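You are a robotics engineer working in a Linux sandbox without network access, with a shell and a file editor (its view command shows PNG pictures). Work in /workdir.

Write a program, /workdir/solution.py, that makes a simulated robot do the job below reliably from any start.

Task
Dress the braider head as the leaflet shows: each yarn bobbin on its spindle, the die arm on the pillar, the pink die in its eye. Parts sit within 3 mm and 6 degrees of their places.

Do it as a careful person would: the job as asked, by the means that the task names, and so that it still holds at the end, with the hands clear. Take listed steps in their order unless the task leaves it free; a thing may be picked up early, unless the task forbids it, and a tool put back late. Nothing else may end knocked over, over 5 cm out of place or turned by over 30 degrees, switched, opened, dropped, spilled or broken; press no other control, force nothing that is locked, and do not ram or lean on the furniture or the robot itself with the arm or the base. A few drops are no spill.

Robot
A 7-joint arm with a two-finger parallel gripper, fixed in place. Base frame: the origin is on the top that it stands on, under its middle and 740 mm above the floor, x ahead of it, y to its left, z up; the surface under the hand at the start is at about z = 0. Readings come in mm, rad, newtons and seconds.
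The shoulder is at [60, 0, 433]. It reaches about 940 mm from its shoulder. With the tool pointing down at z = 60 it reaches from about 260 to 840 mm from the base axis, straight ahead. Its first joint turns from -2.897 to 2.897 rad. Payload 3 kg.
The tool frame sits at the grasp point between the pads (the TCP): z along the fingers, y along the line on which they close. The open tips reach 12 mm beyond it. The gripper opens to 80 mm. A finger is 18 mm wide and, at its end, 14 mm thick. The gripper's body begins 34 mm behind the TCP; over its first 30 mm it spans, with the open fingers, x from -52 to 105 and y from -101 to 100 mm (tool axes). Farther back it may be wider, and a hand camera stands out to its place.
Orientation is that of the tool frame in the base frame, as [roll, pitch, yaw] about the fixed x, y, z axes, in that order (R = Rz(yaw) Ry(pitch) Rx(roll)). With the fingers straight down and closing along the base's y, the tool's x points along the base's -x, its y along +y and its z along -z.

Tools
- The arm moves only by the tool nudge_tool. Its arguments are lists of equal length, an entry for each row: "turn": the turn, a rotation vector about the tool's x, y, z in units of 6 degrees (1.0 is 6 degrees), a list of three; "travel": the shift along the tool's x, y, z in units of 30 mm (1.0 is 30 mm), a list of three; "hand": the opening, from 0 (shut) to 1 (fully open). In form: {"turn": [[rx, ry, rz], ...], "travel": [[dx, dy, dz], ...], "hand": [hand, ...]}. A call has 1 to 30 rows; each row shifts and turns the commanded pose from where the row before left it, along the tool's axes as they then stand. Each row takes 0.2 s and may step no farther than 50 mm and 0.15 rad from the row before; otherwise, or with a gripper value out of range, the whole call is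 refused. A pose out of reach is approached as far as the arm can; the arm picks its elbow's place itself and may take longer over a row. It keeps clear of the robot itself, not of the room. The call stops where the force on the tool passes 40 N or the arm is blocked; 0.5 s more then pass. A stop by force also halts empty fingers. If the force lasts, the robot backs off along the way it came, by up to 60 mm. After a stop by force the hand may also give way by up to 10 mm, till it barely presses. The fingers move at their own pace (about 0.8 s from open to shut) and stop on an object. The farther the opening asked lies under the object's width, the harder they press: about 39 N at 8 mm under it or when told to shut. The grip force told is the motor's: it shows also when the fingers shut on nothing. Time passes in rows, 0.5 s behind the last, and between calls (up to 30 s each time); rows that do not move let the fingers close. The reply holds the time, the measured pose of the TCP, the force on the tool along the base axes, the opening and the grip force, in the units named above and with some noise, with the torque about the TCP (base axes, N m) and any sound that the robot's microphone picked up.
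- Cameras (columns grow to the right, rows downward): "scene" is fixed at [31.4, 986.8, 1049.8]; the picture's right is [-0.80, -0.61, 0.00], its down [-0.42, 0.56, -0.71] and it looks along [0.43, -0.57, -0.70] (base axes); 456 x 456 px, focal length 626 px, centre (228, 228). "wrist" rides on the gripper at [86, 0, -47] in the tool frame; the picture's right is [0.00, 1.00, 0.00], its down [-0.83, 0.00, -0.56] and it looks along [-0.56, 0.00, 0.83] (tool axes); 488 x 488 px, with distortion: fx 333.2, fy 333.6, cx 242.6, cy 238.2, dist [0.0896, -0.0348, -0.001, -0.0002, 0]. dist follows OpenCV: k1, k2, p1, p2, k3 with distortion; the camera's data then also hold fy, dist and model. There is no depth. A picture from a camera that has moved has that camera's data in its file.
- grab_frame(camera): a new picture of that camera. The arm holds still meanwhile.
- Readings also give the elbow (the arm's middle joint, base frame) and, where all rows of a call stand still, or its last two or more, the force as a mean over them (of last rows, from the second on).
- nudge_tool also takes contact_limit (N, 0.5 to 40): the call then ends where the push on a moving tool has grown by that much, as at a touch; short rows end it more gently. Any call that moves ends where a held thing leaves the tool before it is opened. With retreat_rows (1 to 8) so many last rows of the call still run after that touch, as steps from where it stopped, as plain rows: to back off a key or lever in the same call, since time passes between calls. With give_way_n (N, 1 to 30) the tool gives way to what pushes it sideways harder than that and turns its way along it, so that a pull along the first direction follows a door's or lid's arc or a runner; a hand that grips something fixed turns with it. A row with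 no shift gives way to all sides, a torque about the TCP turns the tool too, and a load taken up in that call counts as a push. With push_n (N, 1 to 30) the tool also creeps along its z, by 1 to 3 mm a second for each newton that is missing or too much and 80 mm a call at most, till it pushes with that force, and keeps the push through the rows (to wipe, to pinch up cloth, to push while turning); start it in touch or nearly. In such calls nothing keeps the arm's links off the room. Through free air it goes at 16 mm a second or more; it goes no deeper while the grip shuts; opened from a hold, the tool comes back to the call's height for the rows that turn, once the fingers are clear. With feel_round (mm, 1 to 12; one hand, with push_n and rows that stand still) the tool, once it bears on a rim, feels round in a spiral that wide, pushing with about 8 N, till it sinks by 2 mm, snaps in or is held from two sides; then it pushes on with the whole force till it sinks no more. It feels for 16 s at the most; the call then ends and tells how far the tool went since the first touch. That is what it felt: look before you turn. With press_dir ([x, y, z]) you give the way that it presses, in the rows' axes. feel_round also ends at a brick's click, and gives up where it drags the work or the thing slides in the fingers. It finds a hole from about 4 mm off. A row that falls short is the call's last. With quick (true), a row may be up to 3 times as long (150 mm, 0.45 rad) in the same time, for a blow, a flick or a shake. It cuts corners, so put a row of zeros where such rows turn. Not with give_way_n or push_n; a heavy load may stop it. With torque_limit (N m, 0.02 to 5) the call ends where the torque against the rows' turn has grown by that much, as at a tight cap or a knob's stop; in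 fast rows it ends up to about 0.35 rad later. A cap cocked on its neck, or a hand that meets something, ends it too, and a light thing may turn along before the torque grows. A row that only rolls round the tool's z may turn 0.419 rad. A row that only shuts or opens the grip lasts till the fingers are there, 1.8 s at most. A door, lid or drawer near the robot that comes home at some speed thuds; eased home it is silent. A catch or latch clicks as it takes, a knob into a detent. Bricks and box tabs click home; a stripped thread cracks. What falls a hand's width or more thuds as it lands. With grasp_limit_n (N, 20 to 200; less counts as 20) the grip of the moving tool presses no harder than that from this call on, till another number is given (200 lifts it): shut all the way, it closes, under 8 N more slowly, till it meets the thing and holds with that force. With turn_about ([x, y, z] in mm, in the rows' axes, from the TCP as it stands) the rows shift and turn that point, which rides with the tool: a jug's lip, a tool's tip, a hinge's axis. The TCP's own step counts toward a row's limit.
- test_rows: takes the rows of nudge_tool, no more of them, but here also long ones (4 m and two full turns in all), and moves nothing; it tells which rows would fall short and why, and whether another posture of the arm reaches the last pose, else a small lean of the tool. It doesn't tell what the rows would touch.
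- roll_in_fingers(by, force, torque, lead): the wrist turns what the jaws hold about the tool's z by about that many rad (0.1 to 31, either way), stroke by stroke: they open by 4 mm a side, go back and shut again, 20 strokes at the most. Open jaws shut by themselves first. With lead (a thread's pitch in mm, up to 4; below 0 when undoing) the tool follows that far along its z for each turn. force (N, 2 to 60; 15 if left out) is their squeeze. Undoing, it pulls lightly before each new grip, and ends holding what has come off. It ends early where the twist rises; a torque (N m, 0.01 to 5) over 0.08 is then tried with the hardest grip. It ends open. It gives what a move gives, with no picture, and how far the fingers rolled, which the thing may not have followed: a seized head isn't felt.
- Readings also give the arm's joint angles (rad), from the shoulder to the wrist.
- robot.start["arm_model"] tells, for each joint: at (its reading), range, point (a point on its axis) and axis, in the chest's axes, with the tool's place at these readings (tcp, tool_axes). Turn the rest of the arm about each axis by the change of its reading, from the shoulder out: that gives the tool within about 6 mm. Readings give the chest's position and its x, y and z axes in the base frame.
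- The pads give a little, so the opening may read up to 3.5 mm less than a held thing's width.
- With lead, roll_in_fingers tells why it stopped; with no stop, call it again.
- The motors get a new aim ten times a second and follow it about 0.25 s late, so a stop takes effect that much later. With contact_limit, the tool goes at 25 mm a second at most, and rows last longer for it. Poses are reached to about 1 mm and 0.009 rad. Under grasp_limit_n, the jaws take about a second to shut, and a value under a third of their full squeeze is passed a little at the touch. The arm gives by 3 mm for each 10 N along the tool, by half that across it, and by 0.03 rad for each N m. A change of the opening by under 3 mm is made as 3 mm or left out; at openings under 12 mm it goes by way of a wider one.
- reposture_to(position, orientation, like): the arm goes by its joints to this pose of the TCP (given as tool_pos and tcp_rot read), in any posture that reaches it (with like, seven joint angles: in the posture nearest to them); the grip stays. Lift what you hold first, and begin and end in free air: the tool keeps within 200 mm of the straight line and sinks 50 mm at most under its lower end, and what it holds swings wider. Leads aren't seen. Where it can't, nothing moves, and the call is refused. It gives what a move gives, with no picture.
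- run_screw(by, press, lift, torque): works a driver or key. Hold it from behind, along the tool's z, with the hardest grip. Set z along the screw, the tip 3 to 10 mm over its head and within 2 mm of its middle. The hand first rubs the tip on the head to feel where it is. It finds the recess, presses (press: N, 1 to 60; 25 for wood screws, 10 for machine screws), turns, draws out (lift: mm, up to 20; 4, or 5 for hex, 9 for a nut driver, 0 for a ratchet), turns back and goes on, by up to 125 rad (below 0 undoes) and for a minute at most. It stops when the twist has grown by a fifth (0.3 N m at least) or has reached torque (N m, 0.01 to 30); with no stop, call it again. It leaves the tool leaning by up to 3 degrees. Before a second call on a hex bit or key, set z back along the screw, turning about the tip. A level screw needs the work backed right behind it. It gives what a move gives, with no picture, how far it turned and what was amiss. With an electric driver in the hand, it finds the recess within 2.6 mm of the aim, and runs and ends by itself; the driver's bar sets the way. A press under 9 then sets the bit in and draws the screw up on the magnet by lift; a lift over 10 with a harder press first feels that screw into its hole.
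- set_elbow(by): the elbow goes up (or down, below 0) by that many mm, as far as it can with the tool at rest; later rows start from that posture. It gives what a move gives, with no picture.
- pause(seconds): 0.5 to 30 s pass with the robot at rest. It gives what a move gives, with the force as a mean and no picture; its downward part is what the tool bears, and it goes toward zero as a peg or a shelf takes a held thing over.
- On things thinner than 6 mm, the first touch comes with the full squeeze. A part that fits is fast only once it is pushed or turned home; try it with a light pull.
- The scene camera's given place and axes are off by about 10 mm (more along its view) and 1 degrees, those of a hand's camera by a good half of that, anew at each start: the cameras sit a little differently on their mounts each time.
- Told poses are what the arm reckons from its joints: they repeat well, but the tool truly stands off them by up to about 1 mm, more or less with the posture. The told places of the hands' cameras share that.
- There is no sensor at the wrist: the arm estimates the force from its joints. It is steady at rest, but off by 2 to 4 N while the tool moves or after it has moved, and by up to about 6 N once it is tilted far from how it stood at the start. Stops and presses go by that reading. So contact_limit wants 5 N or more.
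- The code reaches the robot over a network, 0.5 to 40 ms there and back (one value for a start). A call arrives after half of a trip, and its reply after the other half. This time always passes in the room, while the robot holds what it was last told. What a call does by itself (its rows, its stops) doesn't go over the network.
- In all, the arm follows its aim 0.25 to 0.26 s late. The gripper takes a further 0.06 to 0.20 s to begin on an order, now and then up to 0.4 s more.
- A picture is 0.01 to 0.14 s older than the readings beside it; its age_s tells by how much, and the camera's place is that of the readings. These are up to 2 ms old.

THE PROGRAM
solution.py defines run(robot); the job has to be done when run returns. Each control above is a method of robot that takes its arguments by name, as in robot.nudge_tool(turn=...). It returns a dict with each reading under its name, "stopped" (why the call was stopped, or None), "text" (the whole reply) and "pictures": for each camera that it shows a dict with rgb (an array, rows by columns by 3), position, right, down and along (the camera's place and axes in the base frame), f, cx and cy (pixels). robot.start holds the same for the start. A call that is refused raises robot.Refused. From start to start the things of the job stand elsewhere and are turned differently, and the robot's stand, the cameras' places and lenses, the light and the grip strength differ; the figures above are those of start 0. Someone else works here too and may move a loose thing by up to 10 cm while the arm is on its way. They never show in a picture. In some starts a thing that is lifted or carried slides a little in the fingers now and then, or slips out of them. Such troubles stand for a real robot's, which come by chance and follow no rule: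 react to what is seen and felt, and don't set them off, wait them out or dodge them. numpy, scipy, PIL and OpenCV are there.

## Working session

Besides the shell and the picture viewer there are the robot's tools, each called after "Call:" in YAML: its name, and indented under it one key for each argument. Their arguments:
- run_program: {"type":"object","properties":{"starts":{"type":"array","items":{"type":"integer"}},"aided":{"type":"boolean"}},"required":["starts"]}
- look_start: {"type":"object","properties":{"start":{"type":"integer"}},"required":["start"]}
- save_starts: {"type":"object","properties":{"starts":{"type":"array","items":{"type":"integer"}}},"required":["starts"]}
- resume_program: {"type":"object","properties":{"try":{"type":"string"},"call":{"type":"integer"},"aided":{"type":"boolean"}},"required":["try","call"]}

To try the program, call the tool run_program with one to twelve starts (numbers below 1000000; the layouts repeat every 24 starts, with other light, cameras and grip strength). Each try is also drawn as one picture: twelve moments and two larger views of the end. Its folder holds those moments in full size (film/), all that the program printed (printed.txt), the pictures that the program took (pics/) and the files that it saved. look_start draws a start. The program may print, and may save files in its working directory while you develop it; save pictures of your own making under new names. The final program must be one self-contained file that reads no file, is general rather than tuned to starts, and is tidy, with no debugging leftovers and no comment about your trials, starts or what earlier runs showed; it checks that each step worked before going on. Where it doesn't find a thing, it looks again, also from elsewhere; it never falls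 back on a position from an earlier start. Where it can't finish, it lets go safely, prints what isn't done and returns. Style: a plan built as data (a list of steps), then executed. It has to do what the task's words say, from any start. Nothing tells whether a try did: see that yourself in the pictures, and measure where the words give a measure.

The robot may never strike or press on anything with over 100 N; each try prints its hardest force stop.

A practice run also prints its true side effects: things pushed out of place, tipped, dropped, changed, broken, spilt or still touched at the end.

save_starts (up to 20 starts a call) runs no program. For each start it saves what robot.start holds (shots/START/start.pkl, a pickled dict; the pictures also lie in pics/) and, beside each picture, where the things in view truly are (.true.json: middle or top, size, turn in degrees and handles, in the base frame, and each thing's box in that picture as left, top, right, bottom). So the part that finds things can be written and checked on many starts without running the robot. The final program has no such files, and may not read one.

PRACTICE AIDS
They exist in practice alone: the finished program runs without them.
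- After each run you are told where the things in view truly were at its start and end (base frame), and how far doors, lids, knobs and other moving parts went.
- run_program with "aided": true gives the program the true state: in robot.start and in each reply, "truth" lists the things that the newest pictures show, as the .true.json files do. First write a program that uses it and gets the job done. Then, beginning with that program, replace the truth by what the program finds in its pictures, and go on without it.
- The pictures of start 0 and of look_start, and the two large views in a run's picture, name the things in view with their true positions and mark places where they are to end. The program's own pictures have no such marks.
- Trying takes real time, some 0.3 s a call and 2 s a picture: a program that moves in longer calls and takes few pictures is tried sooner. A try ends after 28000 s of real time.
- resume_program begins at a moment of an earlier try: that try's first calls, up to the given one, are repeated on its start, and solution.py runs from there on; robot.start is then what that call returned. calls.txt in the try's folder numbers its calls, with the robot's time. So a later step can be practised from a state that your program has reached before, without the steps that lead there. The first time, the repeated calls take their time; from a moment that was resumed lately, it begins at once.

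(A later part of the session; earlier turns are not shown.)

Call:
run_program:
  starts: [1]
  aided: true

```text
start 1: the program ran to its end; ended at 14 s after 12 calls; force stops 0; side effects: none; picture: runs/003_start1/film.png
truly, at the start (base frame, mm): yarn bobbin middle [285.0, -726.0, 35.0], turned -52.0 degrees; yarn bobbin middle [293.0, -632.0, 35.0], turned 44.0 degrees; yarn bobbin middle [378.0, -311.0, 35.0], turned 82.0 degrees; yarn bobbin middle [403.0, -580.0, 35.0], turned -47.0 degrees; yarn bobbin middle [380.0, -210.0, 35.0], turned 53.0 degrees; yarn bobbin middle [377.0, -784.0, 35.0], turned 140.0 degrees; yarn bobbin middle [201.0, -770.0, 35.0], turned -129.0 degrees; yarn bobbin middle [376.0, -437.0, 35.0], turned -26.0 degrees; die arm middle [240.0, -168.0, 12.0], turned -114.0 degrees; braiding die middle [89.0, -272.0, 14.0], turned 143.0 degrees; braider leaflet middle [-25.0, -664.0, 133.0], turned 101.0 degrees
truly, at the end (base frame, mm): yarn bobbin middle [285.0, -726.0, 35.0], turned -52.0 degrees; yarn bobbin middle [293.0, -632.0, 35.0], turned 44.0 degrees; yarn bobbin middle [378.0, -311.0, 35.0], turned 82.0 degrees; yarn bobbin middle [403.0, -580.0, 35.0], turned -47.0 degrees; yarn bobbin middle [380.0, -210.0, 35.0], turned 53.0 degrees; yarn bobbin middle [377.0, -784.0, 35.0], turned 140.0 degrees; yarn bobbin middle [201.0, -770.0, 35.0], turned -129.0 degrees; yarn bobbin middle [376.0, -437.0, 35.0], turned -26.0 degrees; die arm middle [240.0, -168.0, 12.0], turned -114.0 degrees; braiding die middle [89.0, -272.0, 14.0], turned 143.0 degrees; braider leaflet middle [-25.0, -664.0, 133.0], turned 101.0 degrees
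 [2.094, -3.491]
chest position: [0.0, -0.0, 432.9]
chest axes: [[1.0, 0.0, 0.0], [0.0, 1.0, 0.0], [0.0, 0.0, 1.0]]
err [-0.9 -0.2 -0.2] [-0.00699076  0.00392346 -0.0038289 ] None [] 0.5311198234558105
err [-0.5  0.7  0. ] [ 0.0036137  -0.00307028  0.00557694] None [] 0.26718807220458984
t: 6.9
tool_pos: [149.5, -619.3, 260.0]
tcp_rot: [3.14, 0.346, 0.355]
force: [-1.9, -0.3, -0.6]
moment: [0.05, -0.12, -0.01]
opening: 79.9
grip_force: 0.0
joint angles: [-1.367, 0.438, 0.002, 1.95, -0.504, 0.766, 1.791]
elbow: [102.0, -204.1, 684.3]
joints allow a turn about the tool's z of: [0.349, -5.76]
chest position: [0.0, -0.0, 432.9]
chest axes: [[1.0, 0.0, 0.0], [0.0, 1.0, 0.0], [0.0, 0.0, 1.0]]
taken ['stopped', 'text', 'taken', 'truth', 'pictures']
err [ 0.4 -0.7 -0.1] [ 0.00453117  0.00894216 -0.00285126] None [] 0.15691709518432617
err [-0.4  0.1  0. ] [-3.61487050e-03 -9.06595204e-03 -4.56955050e-05] None [] 0.14711594581604004
t: 8.3
tool_pos: [129.6, -599.9, 250.0]
tcp_rot: [-3.138, 0.34, 0.349]
force: [-1.5, 0.6, -1.5]
moment: [-0.1, 0.04, 0.06]
opening: 79.9
grip_force: 0.0
joint angles: [-1.379, 0.401, -0.019, 2.039, -0.517, 0.712, 1.794]
elbow: [96.0, -196.0, 692.2]
joints allow a turn about the tool's z of: [0.349, -5.76]
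chest position: [0.0, -0.0, 432.9]
chest axes: [[1.0, 0.0, 0.0], [0.0, 1.0, 0.0], [0.0, 0.0, 1.0]]
err [0.5 0.1 0.8] [-0.00291116  0.00533458  0.00284312] None [] 0.5389084815979004
err [ 0.6  0.3 -0.6] [-0.00023906 -0.0086804  -0.00709552] None [] 0.2265174388885498
t: 12.1
tool_pos: [200.6, -499.7, 329.4]
tcp_rot: [-3.138, -0.445, 1.912]
force: [-2.7, -0.6, -1.1]
moment: [0.18, -0.26, -0.1]
opening: 79.9
grip_force: 0.0
joint angles: [-1.6, 0.305, 0.34, 1.906, -0.117, 1.395, 0.023]
elbow: [83.0, -169.9, 711.0]
joints allow a turn about the tool's z of: [2.094, -4.189]
chest position: [0.0, -0.0, 432.9]
chest axes: [[1.0, 0.0, 0.0], [0.0, 1.0, 0.0], [0.0, 0.0, 1.0]]
err [-0.1 -0.5 -0.8] [0.00027129 0.00333004 0.00284869] None [] 0.1877894401550293
err [-0.2 -0.4  0.7] [-0.00565088  0.00033266  0.00012399] None [] 0.15533041954040527
t: 13.8
tool_pos: [199.8, -500.4, 260.7]
tcp_rot: [-3.136, -0.436, 1.92]
force: [-2.2, 1.9, 0.8]
moment: [-0.19, -0.21, -0.07]
opening: 79.9
grip_force: 0.0
joint angles: [-1.573, 0.401, 0.307, 1.96, -0.148, 1.241, 0.038]
elbow: [84.2, -196.0, 693.0]
joints allow a turn about the tool's z of: [2.094, -4.189]
chest position: [0.0, -0.0, 432.9]
chest axes: [[1.0, 0.0, 0.0], [0.0, 1.0, 0.0], [0.0, 0.0, 1.0]]
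```

```bash
cd /workdir; ls -R runs/003_start1; head -c 5000 runs/003_start1/printed.txt | tail -c 3200; cat runs/003_start1/calls.txt | cut -c1-200
```

```text
runs/003_start1:
calls.txt
film
film.png
pics
printed.txt
solution.py

runs/003_start1/film:
00_0s.png
01_0s.png
02_6s.png
03_6s.png
04_6s.png
05_6s.png
06_11s.png
07_11s.png
08_11s.png
09_11s.png
10_14s.png
11_14s.png

runs/003_start1/pics:
000_scene.json
000_scene.png
000_wrist.json
000_wrist.png
007_wrist.json
007_wrist.png
, 35.0], 'size': [35.0, 35.0, 70.0], 'yaw': 44.0, 'tilt': 0, 'foot_top_z': [0.0, 70.0]}, {'name': 'yarn bobbin', 'centre': [378.0, -311.0, 35.0], 'size': [35.0, 35.0, 70.0], 'yaw': 82.0, 'tilt': 0, 'foot_top_z': [0.0, 70.0]}, {'name': 'yarn bobbin', 'centre': [403.0, -580.0, 35.0], 'size': [35.0, 35.0, 70.0], 'yaw': -47.0, 'tilt': 0, 'foot_top_z': [0.0, 70.0]}, {'name': 'yarn bobbin', 'centre': [380.0, -210.0, 35.0], 'size': [35.0, 35.0, 70.0], 'yaw': 53.0, 'tilt': 0, 'foot_top_z': [0.0, 70.0]}, {'name': 'yarn bobbin', 'centre': [377.0, -784.0, 35.0], 'size': [35.0, 35.0, 70.0], 'yaw': 140.0, 'tilt': 0, 'foot_top_z': [0.0, 70.0]}, {'name': 'yarn bobbin', 'centre': [201.0, -770.0, 35.0], 'size': [35.0, 35.0, 70.0], 'yaw': -129.0, 'tilt': 0, 'foot_top_z': [0.0, 70.0]}, {'name': 'yarn bobbin', 'centre': [376.0, -437.0, 35.0], 'size': [35.0, 35.0, 70.0], 'yaw': -26.0, 'tilt': 0, 'foot_top_z': [0.0, 70.0]}, {'name': 'die arm', 'centre': [240.0, -168.0, 12.0], 'size': [34.0, 181.0, 24.0], 'yaw': -114.0, 'tilt': 0, 'foot_top_z': [0.0, 24.0]}, {'name': 'braiding die', 'centre': [89.0, -272.0, 14.0], 'size': [24.0, 24.0, 28.0], 'yaw': 143.0, 'tilt': 0, 'foot_top_z': [0.0, 28.0]}, {'name': 'braider leaflet', 'centre': [-25.0, -664.0, 133.0], 'size': [420.0, 193.0, 265.0], 'yaw': 101.0, 'tilt': 0, 'foot_top_z':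 [0.0, 265.0]}], 'pictures': {}}
err [0.1 0.4 0.6] [-0.00160037  0.00399692 -0.00386536] None [] 0.40804147720336914
err [ 0.4  0.1 -0.9] [ 0.00558448 -0.00202274  0.00813221] None [] 0.14917993545532227
t: 3.0
tool_pos: [200.4, -499.9, 379.1]
tcp_rot: [3.136, -0.002, 1.928]
force: [-0.6, 0.1, -0.6]
moment: [0.04, 0.01, 0.03]
opening: 79.9
grip_force: 0.0
joint angles: [-1.492, -0.024, 0.192, 2.238, 0.012, 0.93, -0.094]
elbow: [81.0, -72.0, 750.9]
joints allow a turn about the tool's z of: [2.094, -3.491]
chest position: [0.0, -0.0, 432.9]
chest axes: [[1.0, 0.0, 0.0], [0.0, 1.0, 0.0], [0.0, 0.0, 1.0]]
err [-0.9 -0.2 -0.2] [-0.00699076  0.00392346 -0.0038289 ] None [] 0.5311198234558105
err [-0.5  0.7  0. ] [ 0.0036137  -0.00307028  0.00557694] None [] 0.26718807220458984
t: 6.9
tool_pos: [149.5, -619.3, 260.0]
tcp_rot: [3.14, 0.346, 0.355]
force: [-1.9, -0.3, -0.6]
moment: [0.05, -0.12, -0.01]
opening: 79.9
grip_force: 0.0
joint angles: [-1.367, 0.438, 0.002, 1.95, -0.504, 0.766, 1.791]
elbow: [102.0, -204.1, 684.3]
joints allow a turn about the tool's z of: [0.349, -5.76]
chest position: [0.0, -0.0, 432.9]
chest axes: [[1.0, 0.0, 0.0], [0.0, 1.0, 0.0], [0.0, 0.0, 1.0]]
taken ['stopped', 'text', 'taken', 'truth', 'pictures']
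err [ 0.4 -0.7 -0.1] [ 0.00453117  0.00894216 -0.00285126] None [] 0.15691709518432617
err [-0.4  0.1  0. ] [-3.61487050e-03 -9.06595204e-03 -4.56955050e-05] None [] 0.14711594581604004
t: 8.3
tool_pos: [129.6, -599.9, 250.0]
tcp_rot: [-3.138, 0.34, 0.349]
force: [-1.5, 0.6, -1.5]
moment: [-0.1, 0.04, 0.06]
opening: 79.9
grip_force: 0.0
joint angles: [-1.379, 0.401, -0.019, 2.039, -0.517, 0.712, 1.794]
elbow: [96.0, -196.0, 692.2]
joints allow a turn about the tool's z of: [0.349, -5.76]
chest position: [0.0, -0.0, 432.9]
chest axes: [[1.0, 0.0, 0.0], [0.0, 1.0, 0.0], [0.0, 0.0, 1.0]]
err [0.5 0.1 0.8] [-0.00291116  0.00533451 0.0 s test_rows
2 2.3 s nudge_tool
3 3.0 s nudge_tool
4 6.2 s nudge_tool
5 6.9 s nudge_tool
6 6.9 s grab_frame
7 7.6 s nudge_tool
8 8.3 s nudge_tool
9 11.4 s nudge_tool
10 12.1 s nudge_tool
11 13.1 s nudge_tool
12 13.8 s nudge_tool
```

View /workdir/runs/003_start1/film.png

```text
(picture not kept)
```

```bash
cd /workdir; head -c 5000 runs/003_start1/printed.txt | grep -o "{'stopped.\{0,700\}"; python -c "
from PIL import Image
Image.open('runs/003_start1/pics/007_wrist.png').rotate(180).resize((1220,1220),Image.LANCZOS).save('/tmp/a.png')"; cat runs/003_start1/pics/007_wrist.json
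```

```text
{'stopped': None, 'text': 'every row is in reach', 'every row is in reach': '', 'truth': [{'name': 'yarn bobbin', 'centre': [285.0, -726.0, 35.0], 'size': [35.0, 35.0, 70.0], 'yaw': -52.0, 'tilt': 0, 'foot_top_z': [0.0, 70.0]}, {'name': 'yarn bobbin', 'centre': [293.0, -632.0, 35.0], 'size': [35.0, 35.0, 70.0], 'yaw': 44.0, 'tilt': 0, 'foot_top_z': [0.0, 70.0]}, {'name': 'yarn bobbin', 'centre': [378.0, -311.0, 35.0], 'size': [35.0, 35.0, 70.0], 'yaw': 82.0, 'tilt': 0, 'foot_top_z': [0.0, 70.0]}, {'name': 'yarn bobbin', 'centre': [403.0, -580.0, 35.0], 'size': [35.0, 35.0, 70.0], 'yaw': -47.0, 'tilt': 0, 'foot_top_z': [0.0, 70.0]}, {'name': 'yarn bobbin', 'centre': [380.0, -210.0, 35.0], 'size': [35.
{"position": [239.2, -585.4, 276.1], "right": [0.3473, -0.9377, 0.0013], "down": [-0.5513, -0.2031, 0.8092], "along": [-0.7586, -0.2817, -0.5875], "f": 333.2, "cx": 242.6, "cy": 238.2, "fy": 333.6, "dist": [0.0896, -0.0348, -0.001, -0.0002, 0], "model": "radial", "age_s": 0.035}
```

View /tmp/a.png

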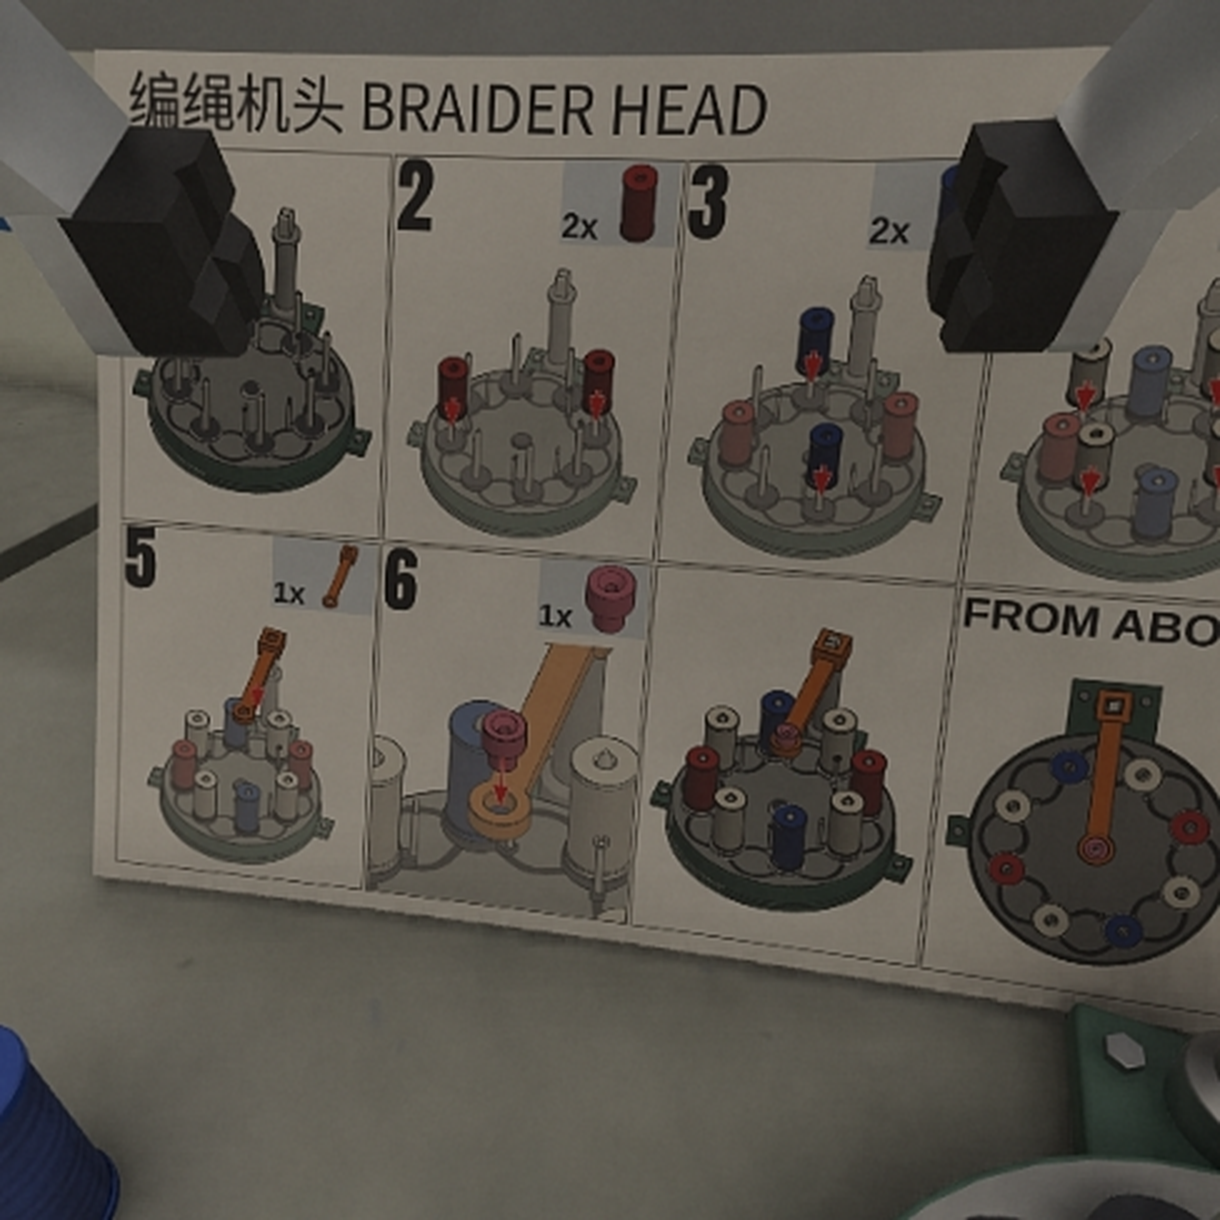

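```bash
cd /workdir; python -c "
from PIL import Image
import pickle
pts={0:(275,195),1:(344,207),2:(133,243),3:(137,242),4:(95,241),5:(335,187),6:(160,137),7:(150,198),8:(351,160),9:(118,163),10:(333,183),11:(128,246)}
W=Image.new('RGB',(400*4,400*3))
for i in range(12):
    d=pickle.load(open(f'shots/{i}/start.pkl','rb'))
    x,y=pts[i]
    W.paste(Image.fromarray(d['pictures']['scene']['rgb']).crop((x-32,y-32,x+32,y+32)).resize((400,400),Image.BICUBIC),(400*(i%4),400*(i//4)))
W.save('/tmp/a.png')
"
```

```text
(no output)
```

View /tmp/a.png

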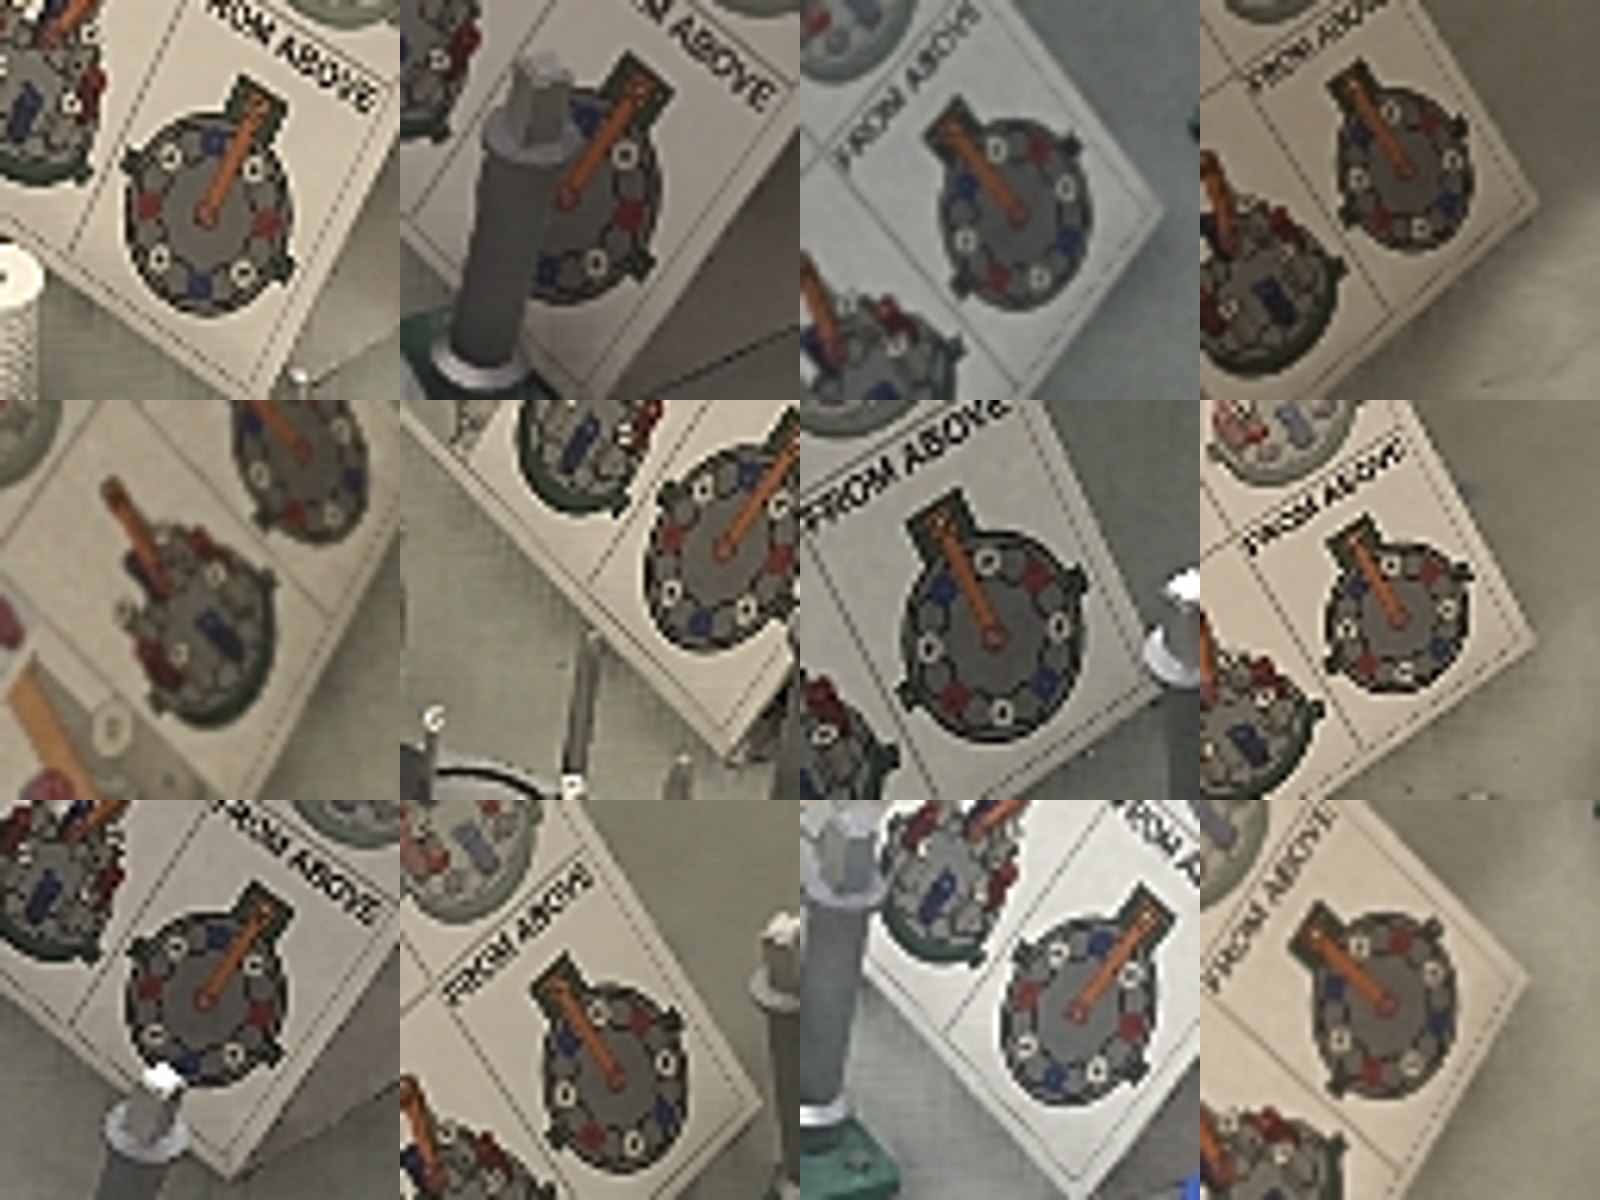

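```bash
cd /workdir; python -c "
import pickle,numpy as np
from scipy.spatial.transform import Rotation as Rot
np.set_printoptions(precision=3,suppress=True,linewidth=150)
for i in range(12):
    d=pickle.load(open(f'shots/{i}/start.pkl','rb'))
    R=Rot.from_euler('xyz',d['tcp_rot']).as_matrix();p=np.array(d['tool_pos']);c=d['pictures']['wrist']
    print(i,R.T@(c['position']-p),R.T@c['along'],R.T@c['right'],c['f'],c['cx'],c['cy'],c['dist'][:2],d['chest position'])
"
cat > dev/lib0.py <<'EOF'
import numpy as np, pickle, time
from scipy.spatial.transform import Rotation as Rot
np.set_printoptions(precision=3,suppress=True,linewidth=150)
def pose(r):
    return np.array(r['tool_pos'],float), Rot.from_euler('xyz', r['tcp_rot']).as_matrix()
def down(yaw,tilt=0):
    return Rot.from_euler('z',yaw,degrees=True).as_matrix()@Rot.from_euler('y',-tilt,degrees=True).as_matrix()@np.diag([-1.,1,-1])
class A:
    def __init__(s,robot):
        s.robot=robot; s.r=robot.start; s.p,s.R=pose(s.r); s.hand=1.0; s.frames=[]
    def go(s,p1,R1=None,hand=None,step=45,ang=0.14,verbose=True,**kw):
        p1=np.array(p1,float); R1=s.R if R1 is None else R1
        if hand is not None: s.hand=hand
        rv=Rot.from_matrix(s.R.T@R1).as_rotvec()
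        n=int(max(1,np.ceil(np.linalg.norm(p1-s.p)/step),np.ceil(np.linalg.norm(rv)/ang)))
        T=[];V=[];R=s.R
        for i in range(n):
            V.append((R.T@(p1-s.p)/n/30).tolist()); T.append((rv/n/np.radians(6)).tolist())
            R=R@Rot.from_rotvec(rv/n).as_matrix()
        s.r=s.robot.nudge_tool(turn=T,travel=V,hand=[s.hand]*n,**kw)
        s.p,s.R=p1,R1
        p,R=pose(s.r)
        if verbose: print('go',p1,'err',p-p1,Rot.from_matrix(R@R1.T).as_rotvec()*1000,'F',s.r['force'],'o',s.r['opening'],s.r['grip_force'],s.r['stopped'],s.r['joint angles'])
        if s.r['stopped']: print(s.r['text']); s.p,s.R=p,R
    def grab(s,cam='wrist'):
        g=s.robot.grab_frame(camera=cam)
        s.frames.append(dict(pic=g['pictures'][cam],r={k:v for k,v in s.r.items() if k!='pictures'},truth=g.get('truth'),cam=cam))
        return g
    def save(s): pickle.dump(s.frames,open('frames.pkl','wb'))
EOF
cat dev/lib0.py > solution.py; cat >> solution.py <<'EOF'
def run(robot):
    a=A(robot)
    H=np.array([225,-480,40.])
    def look(T,yaw,tilt,d):
        R=down(yaw,tilt); al=R@np.array([-.56,0,.83]); c=np.array(T)-al*d
        a.go(c-R@np.array([86,0,-47.]),R); a.grab()
    a.go([200,-500,380],down(-70))
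    for k in range(3): a.go([200,-500,380],down(-70))
    for k in range(3): a.go([200+.3*(k+1),-500,380],down(-70))
    for k in range(3): a.go([200+2*(k+1),-500,380],down(-70))
    look(H,-70,-30,300)
    look(H,-70,0,330)
    look(H,-160,0,330)
    look(H,-160,-30,300)
    look(H,-70,-30,300)
    look(H,20,-30,300)
    look(H,20,0,330)
    look(H,110,-30,300)
    look(H,110,0,330)
    look(H,20,-10,330)
    look(H,-70,-10,330)
    look([75,-485,190],-160,0,170)
    look([75,-485,190],-160,-30,150)
    look([75,-485,190],-70,-30,150)
    look(H,-70,-10,330)
    look([240,-168,12],-70,-30,300)
    look([240,-168,12],-70,-30,200)
    look([240,-168,12],0,0,200)
    look([240,-168,12],-100,0,200)
    look([89,-272,12],-100,0,200)
    look([89,-272,12],-100,0,140)
    look([89,-272,12],-30,-30,140)
    look([378,-311,70],-30,-30,170)
    look([378,-311,50],-30,0,170)
    a.save()
EOF
```

```text
0 [ 85.1     0.369 -47.9  ] [-0.561  0.     0.827] [0.002 1.    0.001] 333.2 242.6 238.2 [ 0.09  -0.035] [-0.1, 0.0, 433.3]
1 [ 86.4     0.377 -47.9  ] [-0.562 -0.     0.827] [0.001 1.    0.001] 333.2 242.6 238.2 [ 0.09  -0.035] [0.0, -0.0, 432.9]
2 [ 86.4    0.78 -48.  ] [-0.563 -0.001  0.826] [-0.     1.     0.001] 333.2 242.6 238.2 [ 0.09  -0.035] [-0.0, -0.0, 433.0]
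3 [ 86.8     0.175 -48.301] [-0.562  0.001  0.828] [-0.     1.    -0.001] 333.2 242.6 238.2 [ 0.09  -0.035] [0.1, -0.0, 433.1]
4 [ 86.698   0.535 -48.201] [-0.564 -0.     0.826] [0.001 1.    0.001] 333.2 242.6 238.2 [ 0.09  -0.035] [0.0, 0.0, 433.1]
5 [ 86.604  -0.015 -48.173] [-0.561 -0.002  0.828] [-0.001  1.     0.001] 333.2 242.6 238.2 [ 0.09  -0.035] [0.1, -0.1, 433.0]
6 [ 85.499   0.817 -47.8  ] [-0.562  0.     0.827] [-0.001  1.    -0.001] 333.2 242.6 238.2 [ 0.09  -0.035] [0.0, -0.0, 433.0]
7 [ 86.1     0.621 -47.9  ] [-0.562  0.003  0.827] [ 0.001  1.    -0.002] 333.2 242.6 238.2 [ 0.09  -0.035] [-0.0, -0.1, 433.0]
8 [ 84.9    -0.031 -47.7  ] [-0.563 -0.001  0.827] [-0.001  1.     0.001] 333.2 242.6 238.2 [ 0.09  -0.035] [0.0, 0.1, 433.1]
9 [ 86.9    -0.264 -47.8  ] [-0.562  0.001  0.827] [0.001 1.    0.   ] 333.2 242.6 238.2 [ 0.09  -0.035] [-0.1, -0.1, 432.9]
10 [ 84.796  -0.17  -48.13 ] [-0.562  0.001  0.827] [ 0.     1.    -0.001] 333.2 242.6 238.2 [ 0.09  -0.035] [-0.0, -0.1, 432.8]
11 [ 84.8    -0.106 -48.   ] [-0.562 -0.002  0.827] [-0.001  1.     0.002] 333.2 242.6 238.2 [ 0.09  -0.035] [0.1, -0.2, 433.1]
```

Call:
run_program:
  starts: [1]

```text
start 1: the program ran to its end; ended at 60 s after 58 calls; force stops 3, the hardest at 49 N; side effects: none; picture: runs/004_start1/film.png
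truly, at the start (base frame, mm): yarn bobbin middle [285.0, -726.0, 35.0], turned -52.0 degrees; yarn bobbin middle [293.0, -632.0, 35.0], turned 44.0 degrees; yarn bobbin middle [378.0, -311.0, 35.0], turned 82.0 degrees; yarn bobbin middle [403.0, -580.0, 35.0], turned -47.0 degrees; yarn bobbin middle [380.0, -210.0, 35.0], turned 53.0 degrees; yarn bobbin middle [377.0, -784.0, 35.0], turned 140.0 degrees; yarn bobbin middle [201.0, -770.0, 35.0], turned -129.0 degrees; yarn bobbin middle [376.0, -437.0, 35.0], turned -26.0 degrees; die arm middle [240.0, -168.0, 12.0], turned -114.0 degrees; braiding die middle [89.0, -272.0, 14.0], turned 143.0 degrees; braider leaflet middle [-25.0, -664.0, 133.0], turned 101.0 degrees
truly, at the end (base frame, mm): yarn bobbin middle [285.0, -726.0, 35.0], turned -52.0 degrees; yarn bobbin middle [293.0, -632.0, 35.0], turned 44.0 degrees; yarn bobbin middle [378.0, -311.0, 35.0], turned 82.0 degrees; yarn bobbin middle [403.0, -580.0, 35.0], turned -47.0 degrees; yarn bobbin middle [380.0, -210.0, 35.0], turned 53.0 degrees; yarn bobbin middle [377.0, -784.0, 35.0], turned 140.0 degrees; yarn bobbin middle [201.0, -770.0, 35.0], turned -129.0 degrees; yarn bobbin middle [376.0, -437.0, 35.0], turned -26.0 degrees; die arm middle [240.0, -168.0, 12.0], turned -114.0 degrees; braiding die middle [89.0, -272.0, 14.0], turned 143.0 degrees; braider leaflet middle [-25.0, -664.0, 133.0], turned 101.0 degrees
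ow the measured one [-1.922, 0.618, 0.597, 2.525, -1.187, 0.798, 0.168]
t: 58.6
tool_pos: [149.7, -321.0, 71.5]
tcp_rot: [-3.112, -0.461, 2.744]
force: [-3.0, 0.7, -1.1]
moment: [-0.05, -0.3, 0.01]
opening: 79.9
grip_force: 0.1
joint angles: [-1.922, 0.618, 0.597, 2.525, -1.187, 0.798, 0.168]
elbow: [22.1, -240.1, 651.1]
joints allow a turn about the tool's z of: [1.92, -3.84]
chest position: [0.1, -0.0, 432.9]
chest axes: [[1.0, 0.0001, 0.0], [-0.0001, 1.0, 0.0], [0.0, 0.0, 1.0]]
stops so far: 1, the hardest at 49 N
stopped in row 10: the force on the tool passed its limit at 49 N (the readings are from after the stop); the commanded pose is now the measured one
go [ 411.846 -330.541  156.093] err [-260.546   10.841  -83.393] [-42.733 -30.57  119.219] F [-2.3, 0.9, -0.6] o 79.9 0.1 stopped in row 2: the force on the tool passed its limit at 40 N (the readings are from after the stop); the commanded pose is now the measured one [-1.911, 0.618, 0.597, 2.52, -1.157, 0.813, 0.171]
t: 59.5
tool_pos: [151.3, -319.7, 72.7]
tcp_rot: [-3.114, -0.477, 2.724]
force: [-2.3, 0.9, -0.6]
moment: [-0.02, -0.22, 0.01]
opening: 79.9
grip_force: 0.1
joint angles: [-1.911, 0.618, 0.597, 2.52, -1.157, 0.813, 0.171]
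elbow: [23.8, -240.0, 651.1]
joints allow a turn about the tool's z of: [3.491, -3.84]
chest position: [0.0, -0.0, 432.9]
chest axes: [[1.0, 0.0, 0.0], [0.0, 1.0, 0.0], [0.0, 0.0, 1.0]]
stops so far: 2, the hardest at 49 N
stopped in row 2: the force on the tool passed its limit at 40 N (the readings are from after the stop); the commanded pose is now the measured one
go [ 370.033 -306.4    144.1  ] err [-210.233  -10.2    -67.1  ] [179.376 395.062  78.599] F [-3.1, 0.4, -0.3] o 79.9 0.0 stopped in row 2: the force on the tool passed its limit at 40 N (the readings are from after the stop); the commanded pose is now the measured one [-1.922, 0.595, 0.607, 2.543, -1.138, 0.764, 0.19]
t: 60.4
tool_pos: [159.8, -316.6, 77.0]
tcp_rot: [-3.115, -0.433, 2.692]
force: [-3.1, 0.4, -0.3]
moment: [0.14, -0.45, -0.03]
opening: 79.9
grip_force: 0.0
joint angles: [-1.922, 0.595, 0.607, 2.543, -1.138, 0.764, 0.19]
elbow: [23.9, -234.9, 656.9]
joints allow a turn about the tool's z of: [3.491, -3.84]
chest position: [0.0, -0.0, 432.9]
chest axes: [[1.0, 0.0, 0.0], [0.0, 1.0, 0.0], [0.0, 0.0, 1.0]]
stops so far: 3, the hardest at 49 N
stopped in row 2: the force on the tool passed its limit at 40 N (the readings are from after the stop); the commanded pose is now the measured one
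```

```bash
cd /workdir; grep '^go' runs/004_start1/printed.txt | cut -c1-190; python -c "
import pickle
from PIL import Image
F=pickle.load(open('runs/004_start1/frames.pkl','rb'))
W=Image.new('RGB',(488*4,488*3))
for i,k in enumerate([0,1,2,3,5,7,11,12,13,16,17,20]):
    W.paste(Image.fromarray(F[k]['pic']['rgb']),(488*(i%4),488*(i//4)))
W.save('/tmp/a.png')"
```

```text
go [ 200. -500.  380.] err [0.1 0.2 0.4] [-4.303  0.133 -1.865] F [-0.5, 0.7, -1.2] o 79.9 0.2 None [-1.492, -0.028, 0.194, 2.241, 0.005, 0.925, -0.077]
go [ 200. -500.  380.] err [-0.1  0.5 -0.1] [-2.614 -1.587  3.139] F [-0.6, 0.8, -1.1] o 79.9 0.0 None [-1.492, -0.028, 0.194, 2.244, 0.007, 0.922, -0.084]
go [ 200. -500.  380.] err [-0.1  0.5 -0.1] [-2.614 -1.587  3.139] F [-0.6, 1.0, -1.1] o 79.9 0.1 None [-1.492, -0.028, 0.194, 2.244, 0.007, 0.922, -0.084]
go [ 200. -500.  380.] err [-0.1  0.5 -0.1] [-2.614 -1.587  3.139] F [-0.5, 0.9, -1.1] o 79.9 0.0 None [-1.492, -0.028, 0.194, 2.244, 0.007, 0.922, -0.084]
go [ 200.3 -500.   380. ] err [-0.4  0.5 -0.1] [-2.614 -1.587  3.139] F [-0.5, 0.8, -1.2] o 79.9 0.2 None [-1.492, -0.028, 0.194, 2.244, 0.007, 0.922, -0.084]
go [ 200.6 -500.   380. ] err [ 0.5  0.  -0.5] [-2.614 -1.587  3.139] F [-0.6, 0.6, -1.1] o 79.9 0.0 None [-1.491, -0.026, 0.194, 2.241, 0.007, 0.922, -0.082]
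go [ 200.9 -500.   380. ] err [ 0.1  0.1 -0.5] [-2.614 -1.587  3.139] F [-0.5, 0.7, -1.0] o 79.9 0.1 None [-1.491, -0.026, 0.194, 2.243, 0.007, 0.922, -0.082]
go [ 202. -500.  380.] err [ 0.1  0.6 -0.6] [-2.614 -1.587  3.139] F [-0.5, 0.4, -0.4] o 79.9 0.1 None [-1.489, -0.028, 0.195, 2.243, 0.007, 0.922, -0.08]
go [ 204. -500.  380.] err [ 0.1  0.1 -0.6] [-2.614 -1.587  3.139] F [-1.2, 0.3, -0.7] o 79.9 0.0 None [-1.487, -0.024, 0.195, 2.239, 0.005, 0.923, -0.077]
go [ 206. -500.  380.] err [ 0.3  0.5 -0.6] [-2.614 -1.587  3.139] F [-1.3, 0.2, -0.5] o 79.9 0.1 None [-1.484, -0.023, 0.197, 2.238, 0.005, 0.923, -0.072]
go [ 235.256 -508.178  255.937] err [0.644 0.578 0.063] [-1.57   5.503  1.435] F [-2.1, 2.2, -0.2] o 79.9 0.0 None [-1.44, 0.506, 0.232, 1.801, -0.112, 1.375, 0.068]
go [ 191.208 -387.158  266.9  ] err [-0.408  0.158  0.3  ] [-1.583 -4.405  3.143] F [-2.0, -0.6, -0.2] o 79.9 0.1 None [-1.471, -0.115, 0.234, 2.697, 0.059, 0.553, -0.07]
go [ 317.842 -446.208  266.9  ] err [-0.342  0.608  0.   ] [ 0.296 -2.019 -5.066] F [0.6, 0.6, -1.1] o 79.9 0.1 None [-1.384, 0.166, 0.333, 2.342, -0.087, 0.644, 1.813]
go [ 196.822 -490.256  255.937] err [ 0.078  0.356 -0.237] [-0.941 -3.964  0.634] F [0.7, -0.6, -0.6] o 79.9 0.1 None [-1.785, 0.248, 0.361, 2.274, 0.59, 0.841, 0.918]
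go [ 235.256 -508.178  255.937] err [ 0.944  0.578 -0.237] [2.722 2.461 2.936] F [-1.9, 0.8, 0.0] o 79.9 0.1 None [-1.595, 0.534, 0.408, 1.796, -0.19, 1.389, 0.122]
go [ 253.178 -469.744  255.937] err [ 0.022  0.544 -0.237] [2.784 1.446 1.73 ] F [-2.7, -0.7, -1.6] o 79.9 0.0 None [-1.59, 0.267, 0.552, 2.262, -0.84, 0.956, -0.791]
go [ 132.158 -513.792  266.9  ] err [ 0.442 -0.208 -0.2  ] [-0.11  -4.304  8.524] F [-0.2, 0.3, 0.6] o 79.9 0.1 None [-2.044, 0.204, 0.606, 2.327, -0.187, 0.653, -1.656]
go [ 214.744 -451.822  255.937] err [-0.644  0.122  0.463] [-1.492 -0.001  5.434] F [0.3, -0.6, -1.9] o 79.9 0.0 None [-1.906, 0.18, 0.447, 2.445, -1.998, -0.061, -1.395]
go [ 258.792 -572.842  266.9  ] err [0.208 0.242 0.   ] [ 0.548 -1.496  3.73 ] F [-1.2, 0.2, -1.1] o 79.9 0.1 None [-2.185, 0.691, 1.042, 1.955, -0.745, 0.942, -2.688]
go [ 170.593 -499.802  280.609] err [0.307 0.402 0.091] [0.971 1.915 0.249] F [-0.8, -0.6, -1.0] o 79.9 0.1 None [-2.225, 0.199, 0.904, 2.339, -0.51, 0.728, -1.288]
go [ 205.198 -425.593  280.609] err [-0.398  0.193 -0.109] [-2.118 -4.53  -4.48 ] F [-1.2, 0.6, -1.4] o 79.9 0.1 None [-2.023, 0.045, 0.78, 2.429, -0.042, 0.852, 0.014]
go [  83.645 -481.853  284.1  ] err [-0.045  0.353 -0.7  ] [-0.124 -4.304  1.931] F [-0.4, 1.3, -1.2] o 79.9 0.1 None [-2.037, 0.047, 0.513, 2.449, -0.033, 0.653, 1.292]
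go [  36.959 -498.846  256.117] err [-0.159 -0.254 -0.617] [-0.122 -3.668  4.135] F [-0.4, 0.1, -1.8] o 79.9 0.2 None [-2.19, 0.298, 0.45, 2.199, 0.391, 0.984, 0.777]
go [  88.846 -523.041  256.117] err [-0.046  0.041 -0.417] [ 2.647 -6.032  3.34 ] F [-1.9, 1.9, 1.2] o 79.9 0.1 None [-1.995, 0.527, 0.581, 1.866, -0.374, 1.382, -0.01]
go [ 205.198 -425.593  280.609] err [-0.698  1.093 -0.509] [-0.101  1.633  4.415] F [-0.9, 0.9, -0.3] o 79.9 0.0 None [-1.997, 0.044, 0.754, 2.431, -0.047, 0.853, 0.01]
go [ 250.256 -196.178  227.937] err [-0.656  0.878  0.363] [ 0.256  3.402 -0.064] F [-2.3, 0.8, -0.4] o 79.9 0.1 None [-1.775, -0.178, 0.923, 2.777, 0.354, 1.016, 0.054]
go [ 252.649 -202.753  128.057] err [-0.649  0.453  0.243] [ 6.488  3.819 -1.061] F [-2.8, 1.0, 0.2] o 79.9 0.0 None [-1.747, 0.37, 0.738, 2.726, -0.201, 0.672, 0.436]
go [ 214. -168.  131.] err [-0.4 -0.1 -0.1] [-0.407  2.    -0.407] F [-0.9, 0.3, -1.5] o 79.9 0.1 None [-1.379, 0.229, 0.152, 2.925, -1.808, 0.037, 0.579]
go [ 244.515 -142.395  131.   ] err [-5.215 -2.805 -0.1  ] [ -3.18   -3.452 251.742] F [0.8, -0.1, -1.6] o 79.9 0.0 None [-1.892, 0.307, 0.754, 2.95, -1.758, 0.209, 2.093]
go [  93.515 -246.395  131.   ] err [ 26.985 -37.305   0.5  ] [  2.077   1.503 256.738] F [-0.7, 0.6, -1.6] o 79.9 0.1 None [-2.166, 0.279, 0.48, 2.862, -1.325, 0.133, 1.11]
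go [  87.68  -279.485   81.2  ] err [ 35.32  -37.315  -0.3  ] [  4.08    1.41  256.739] F [-0.4, 0.6, -0.9] o 79.9 0.1 None [-2.08, 0.538, 0.389, 2.646, -1.597, 0.197, 1.344]
go [ 124.664 -292.591   68.129] err [ 25.036 -28.409   3.371] [-51.228 -44.514 139.947] F [-3.0, 0.7, -1.1] o 79.9 0.1 stopped in row 10: the force on the tool passed its limit at 49 N (the 
go [ 411.846 -330.541  156.093] err [-260.546   10.841  -83.393] [-42.733 -30.57  119.219] F [-2.3, 0.9, -0.6] o 79.9 0.1 stopped in row 2: the force on the tool passed its limit at 40 N (th
go [ 370.033 -306.4    144.1  ] err [-210.233  -10.2    -67.1  ] [179.376 395.062  78.599] F [-3.1, 0.4, -0.3] o 79.9 0.0 stopped in row 2: the force on the tool passed its limit at 40 N (th
```

View /tmp/a.png

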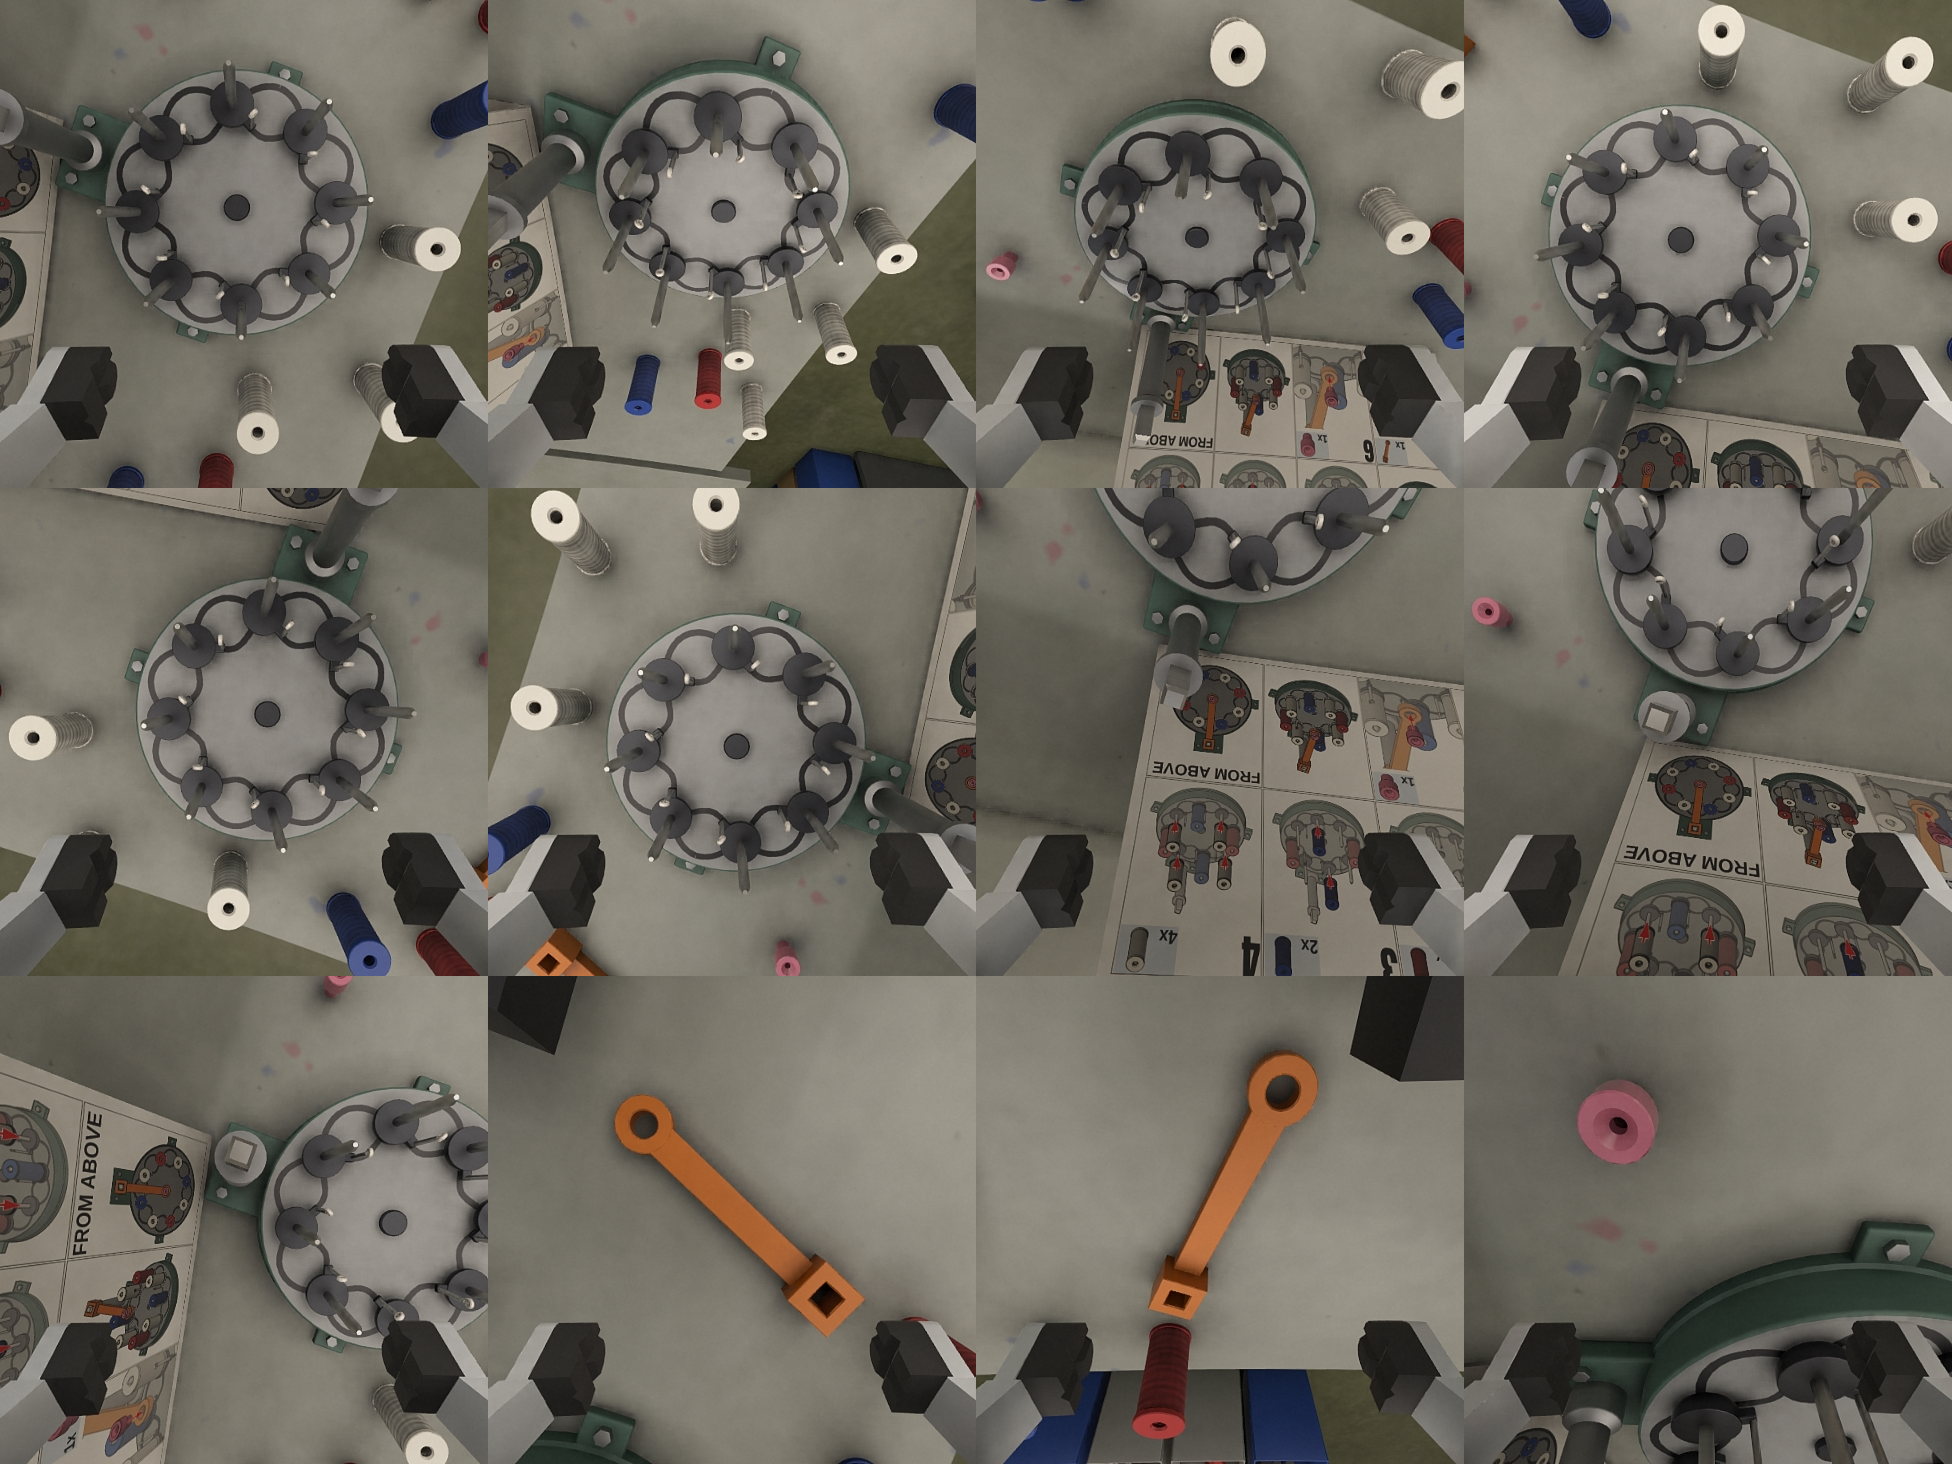

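View /workdir/runs/004_start1/film.png

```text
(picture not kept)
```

```bash
cd /workdir; python -c "
import pickle
from PIL import Image
F=pickle.load(open('runs/004_start1/frames.pkl','rb'))
W=Image.new('RGB',(1800,1200))
def put(k,box,pos,size):
    W.paste(Image.fromarray(F[k]['pic']['rgb']).crop(box).resize(size,Image.BICUBIC),pos)
put(2,(80,90,380,450),(0,0),(1000,1200))
put(20,(100,320,488,488),(1000,0),(800,346))
put(11,(160,100,260,240),(1000,350),(400,560))
put(12,(150,180,250,280),(1400,350),(400,400))
put(20,(100,90,210,200),(1400,760),(400,400))
put(17,(160,270,250,350),(1000,910),(326,290))
W.save('/tmp/a.png')"
```

```text
(no output)
```

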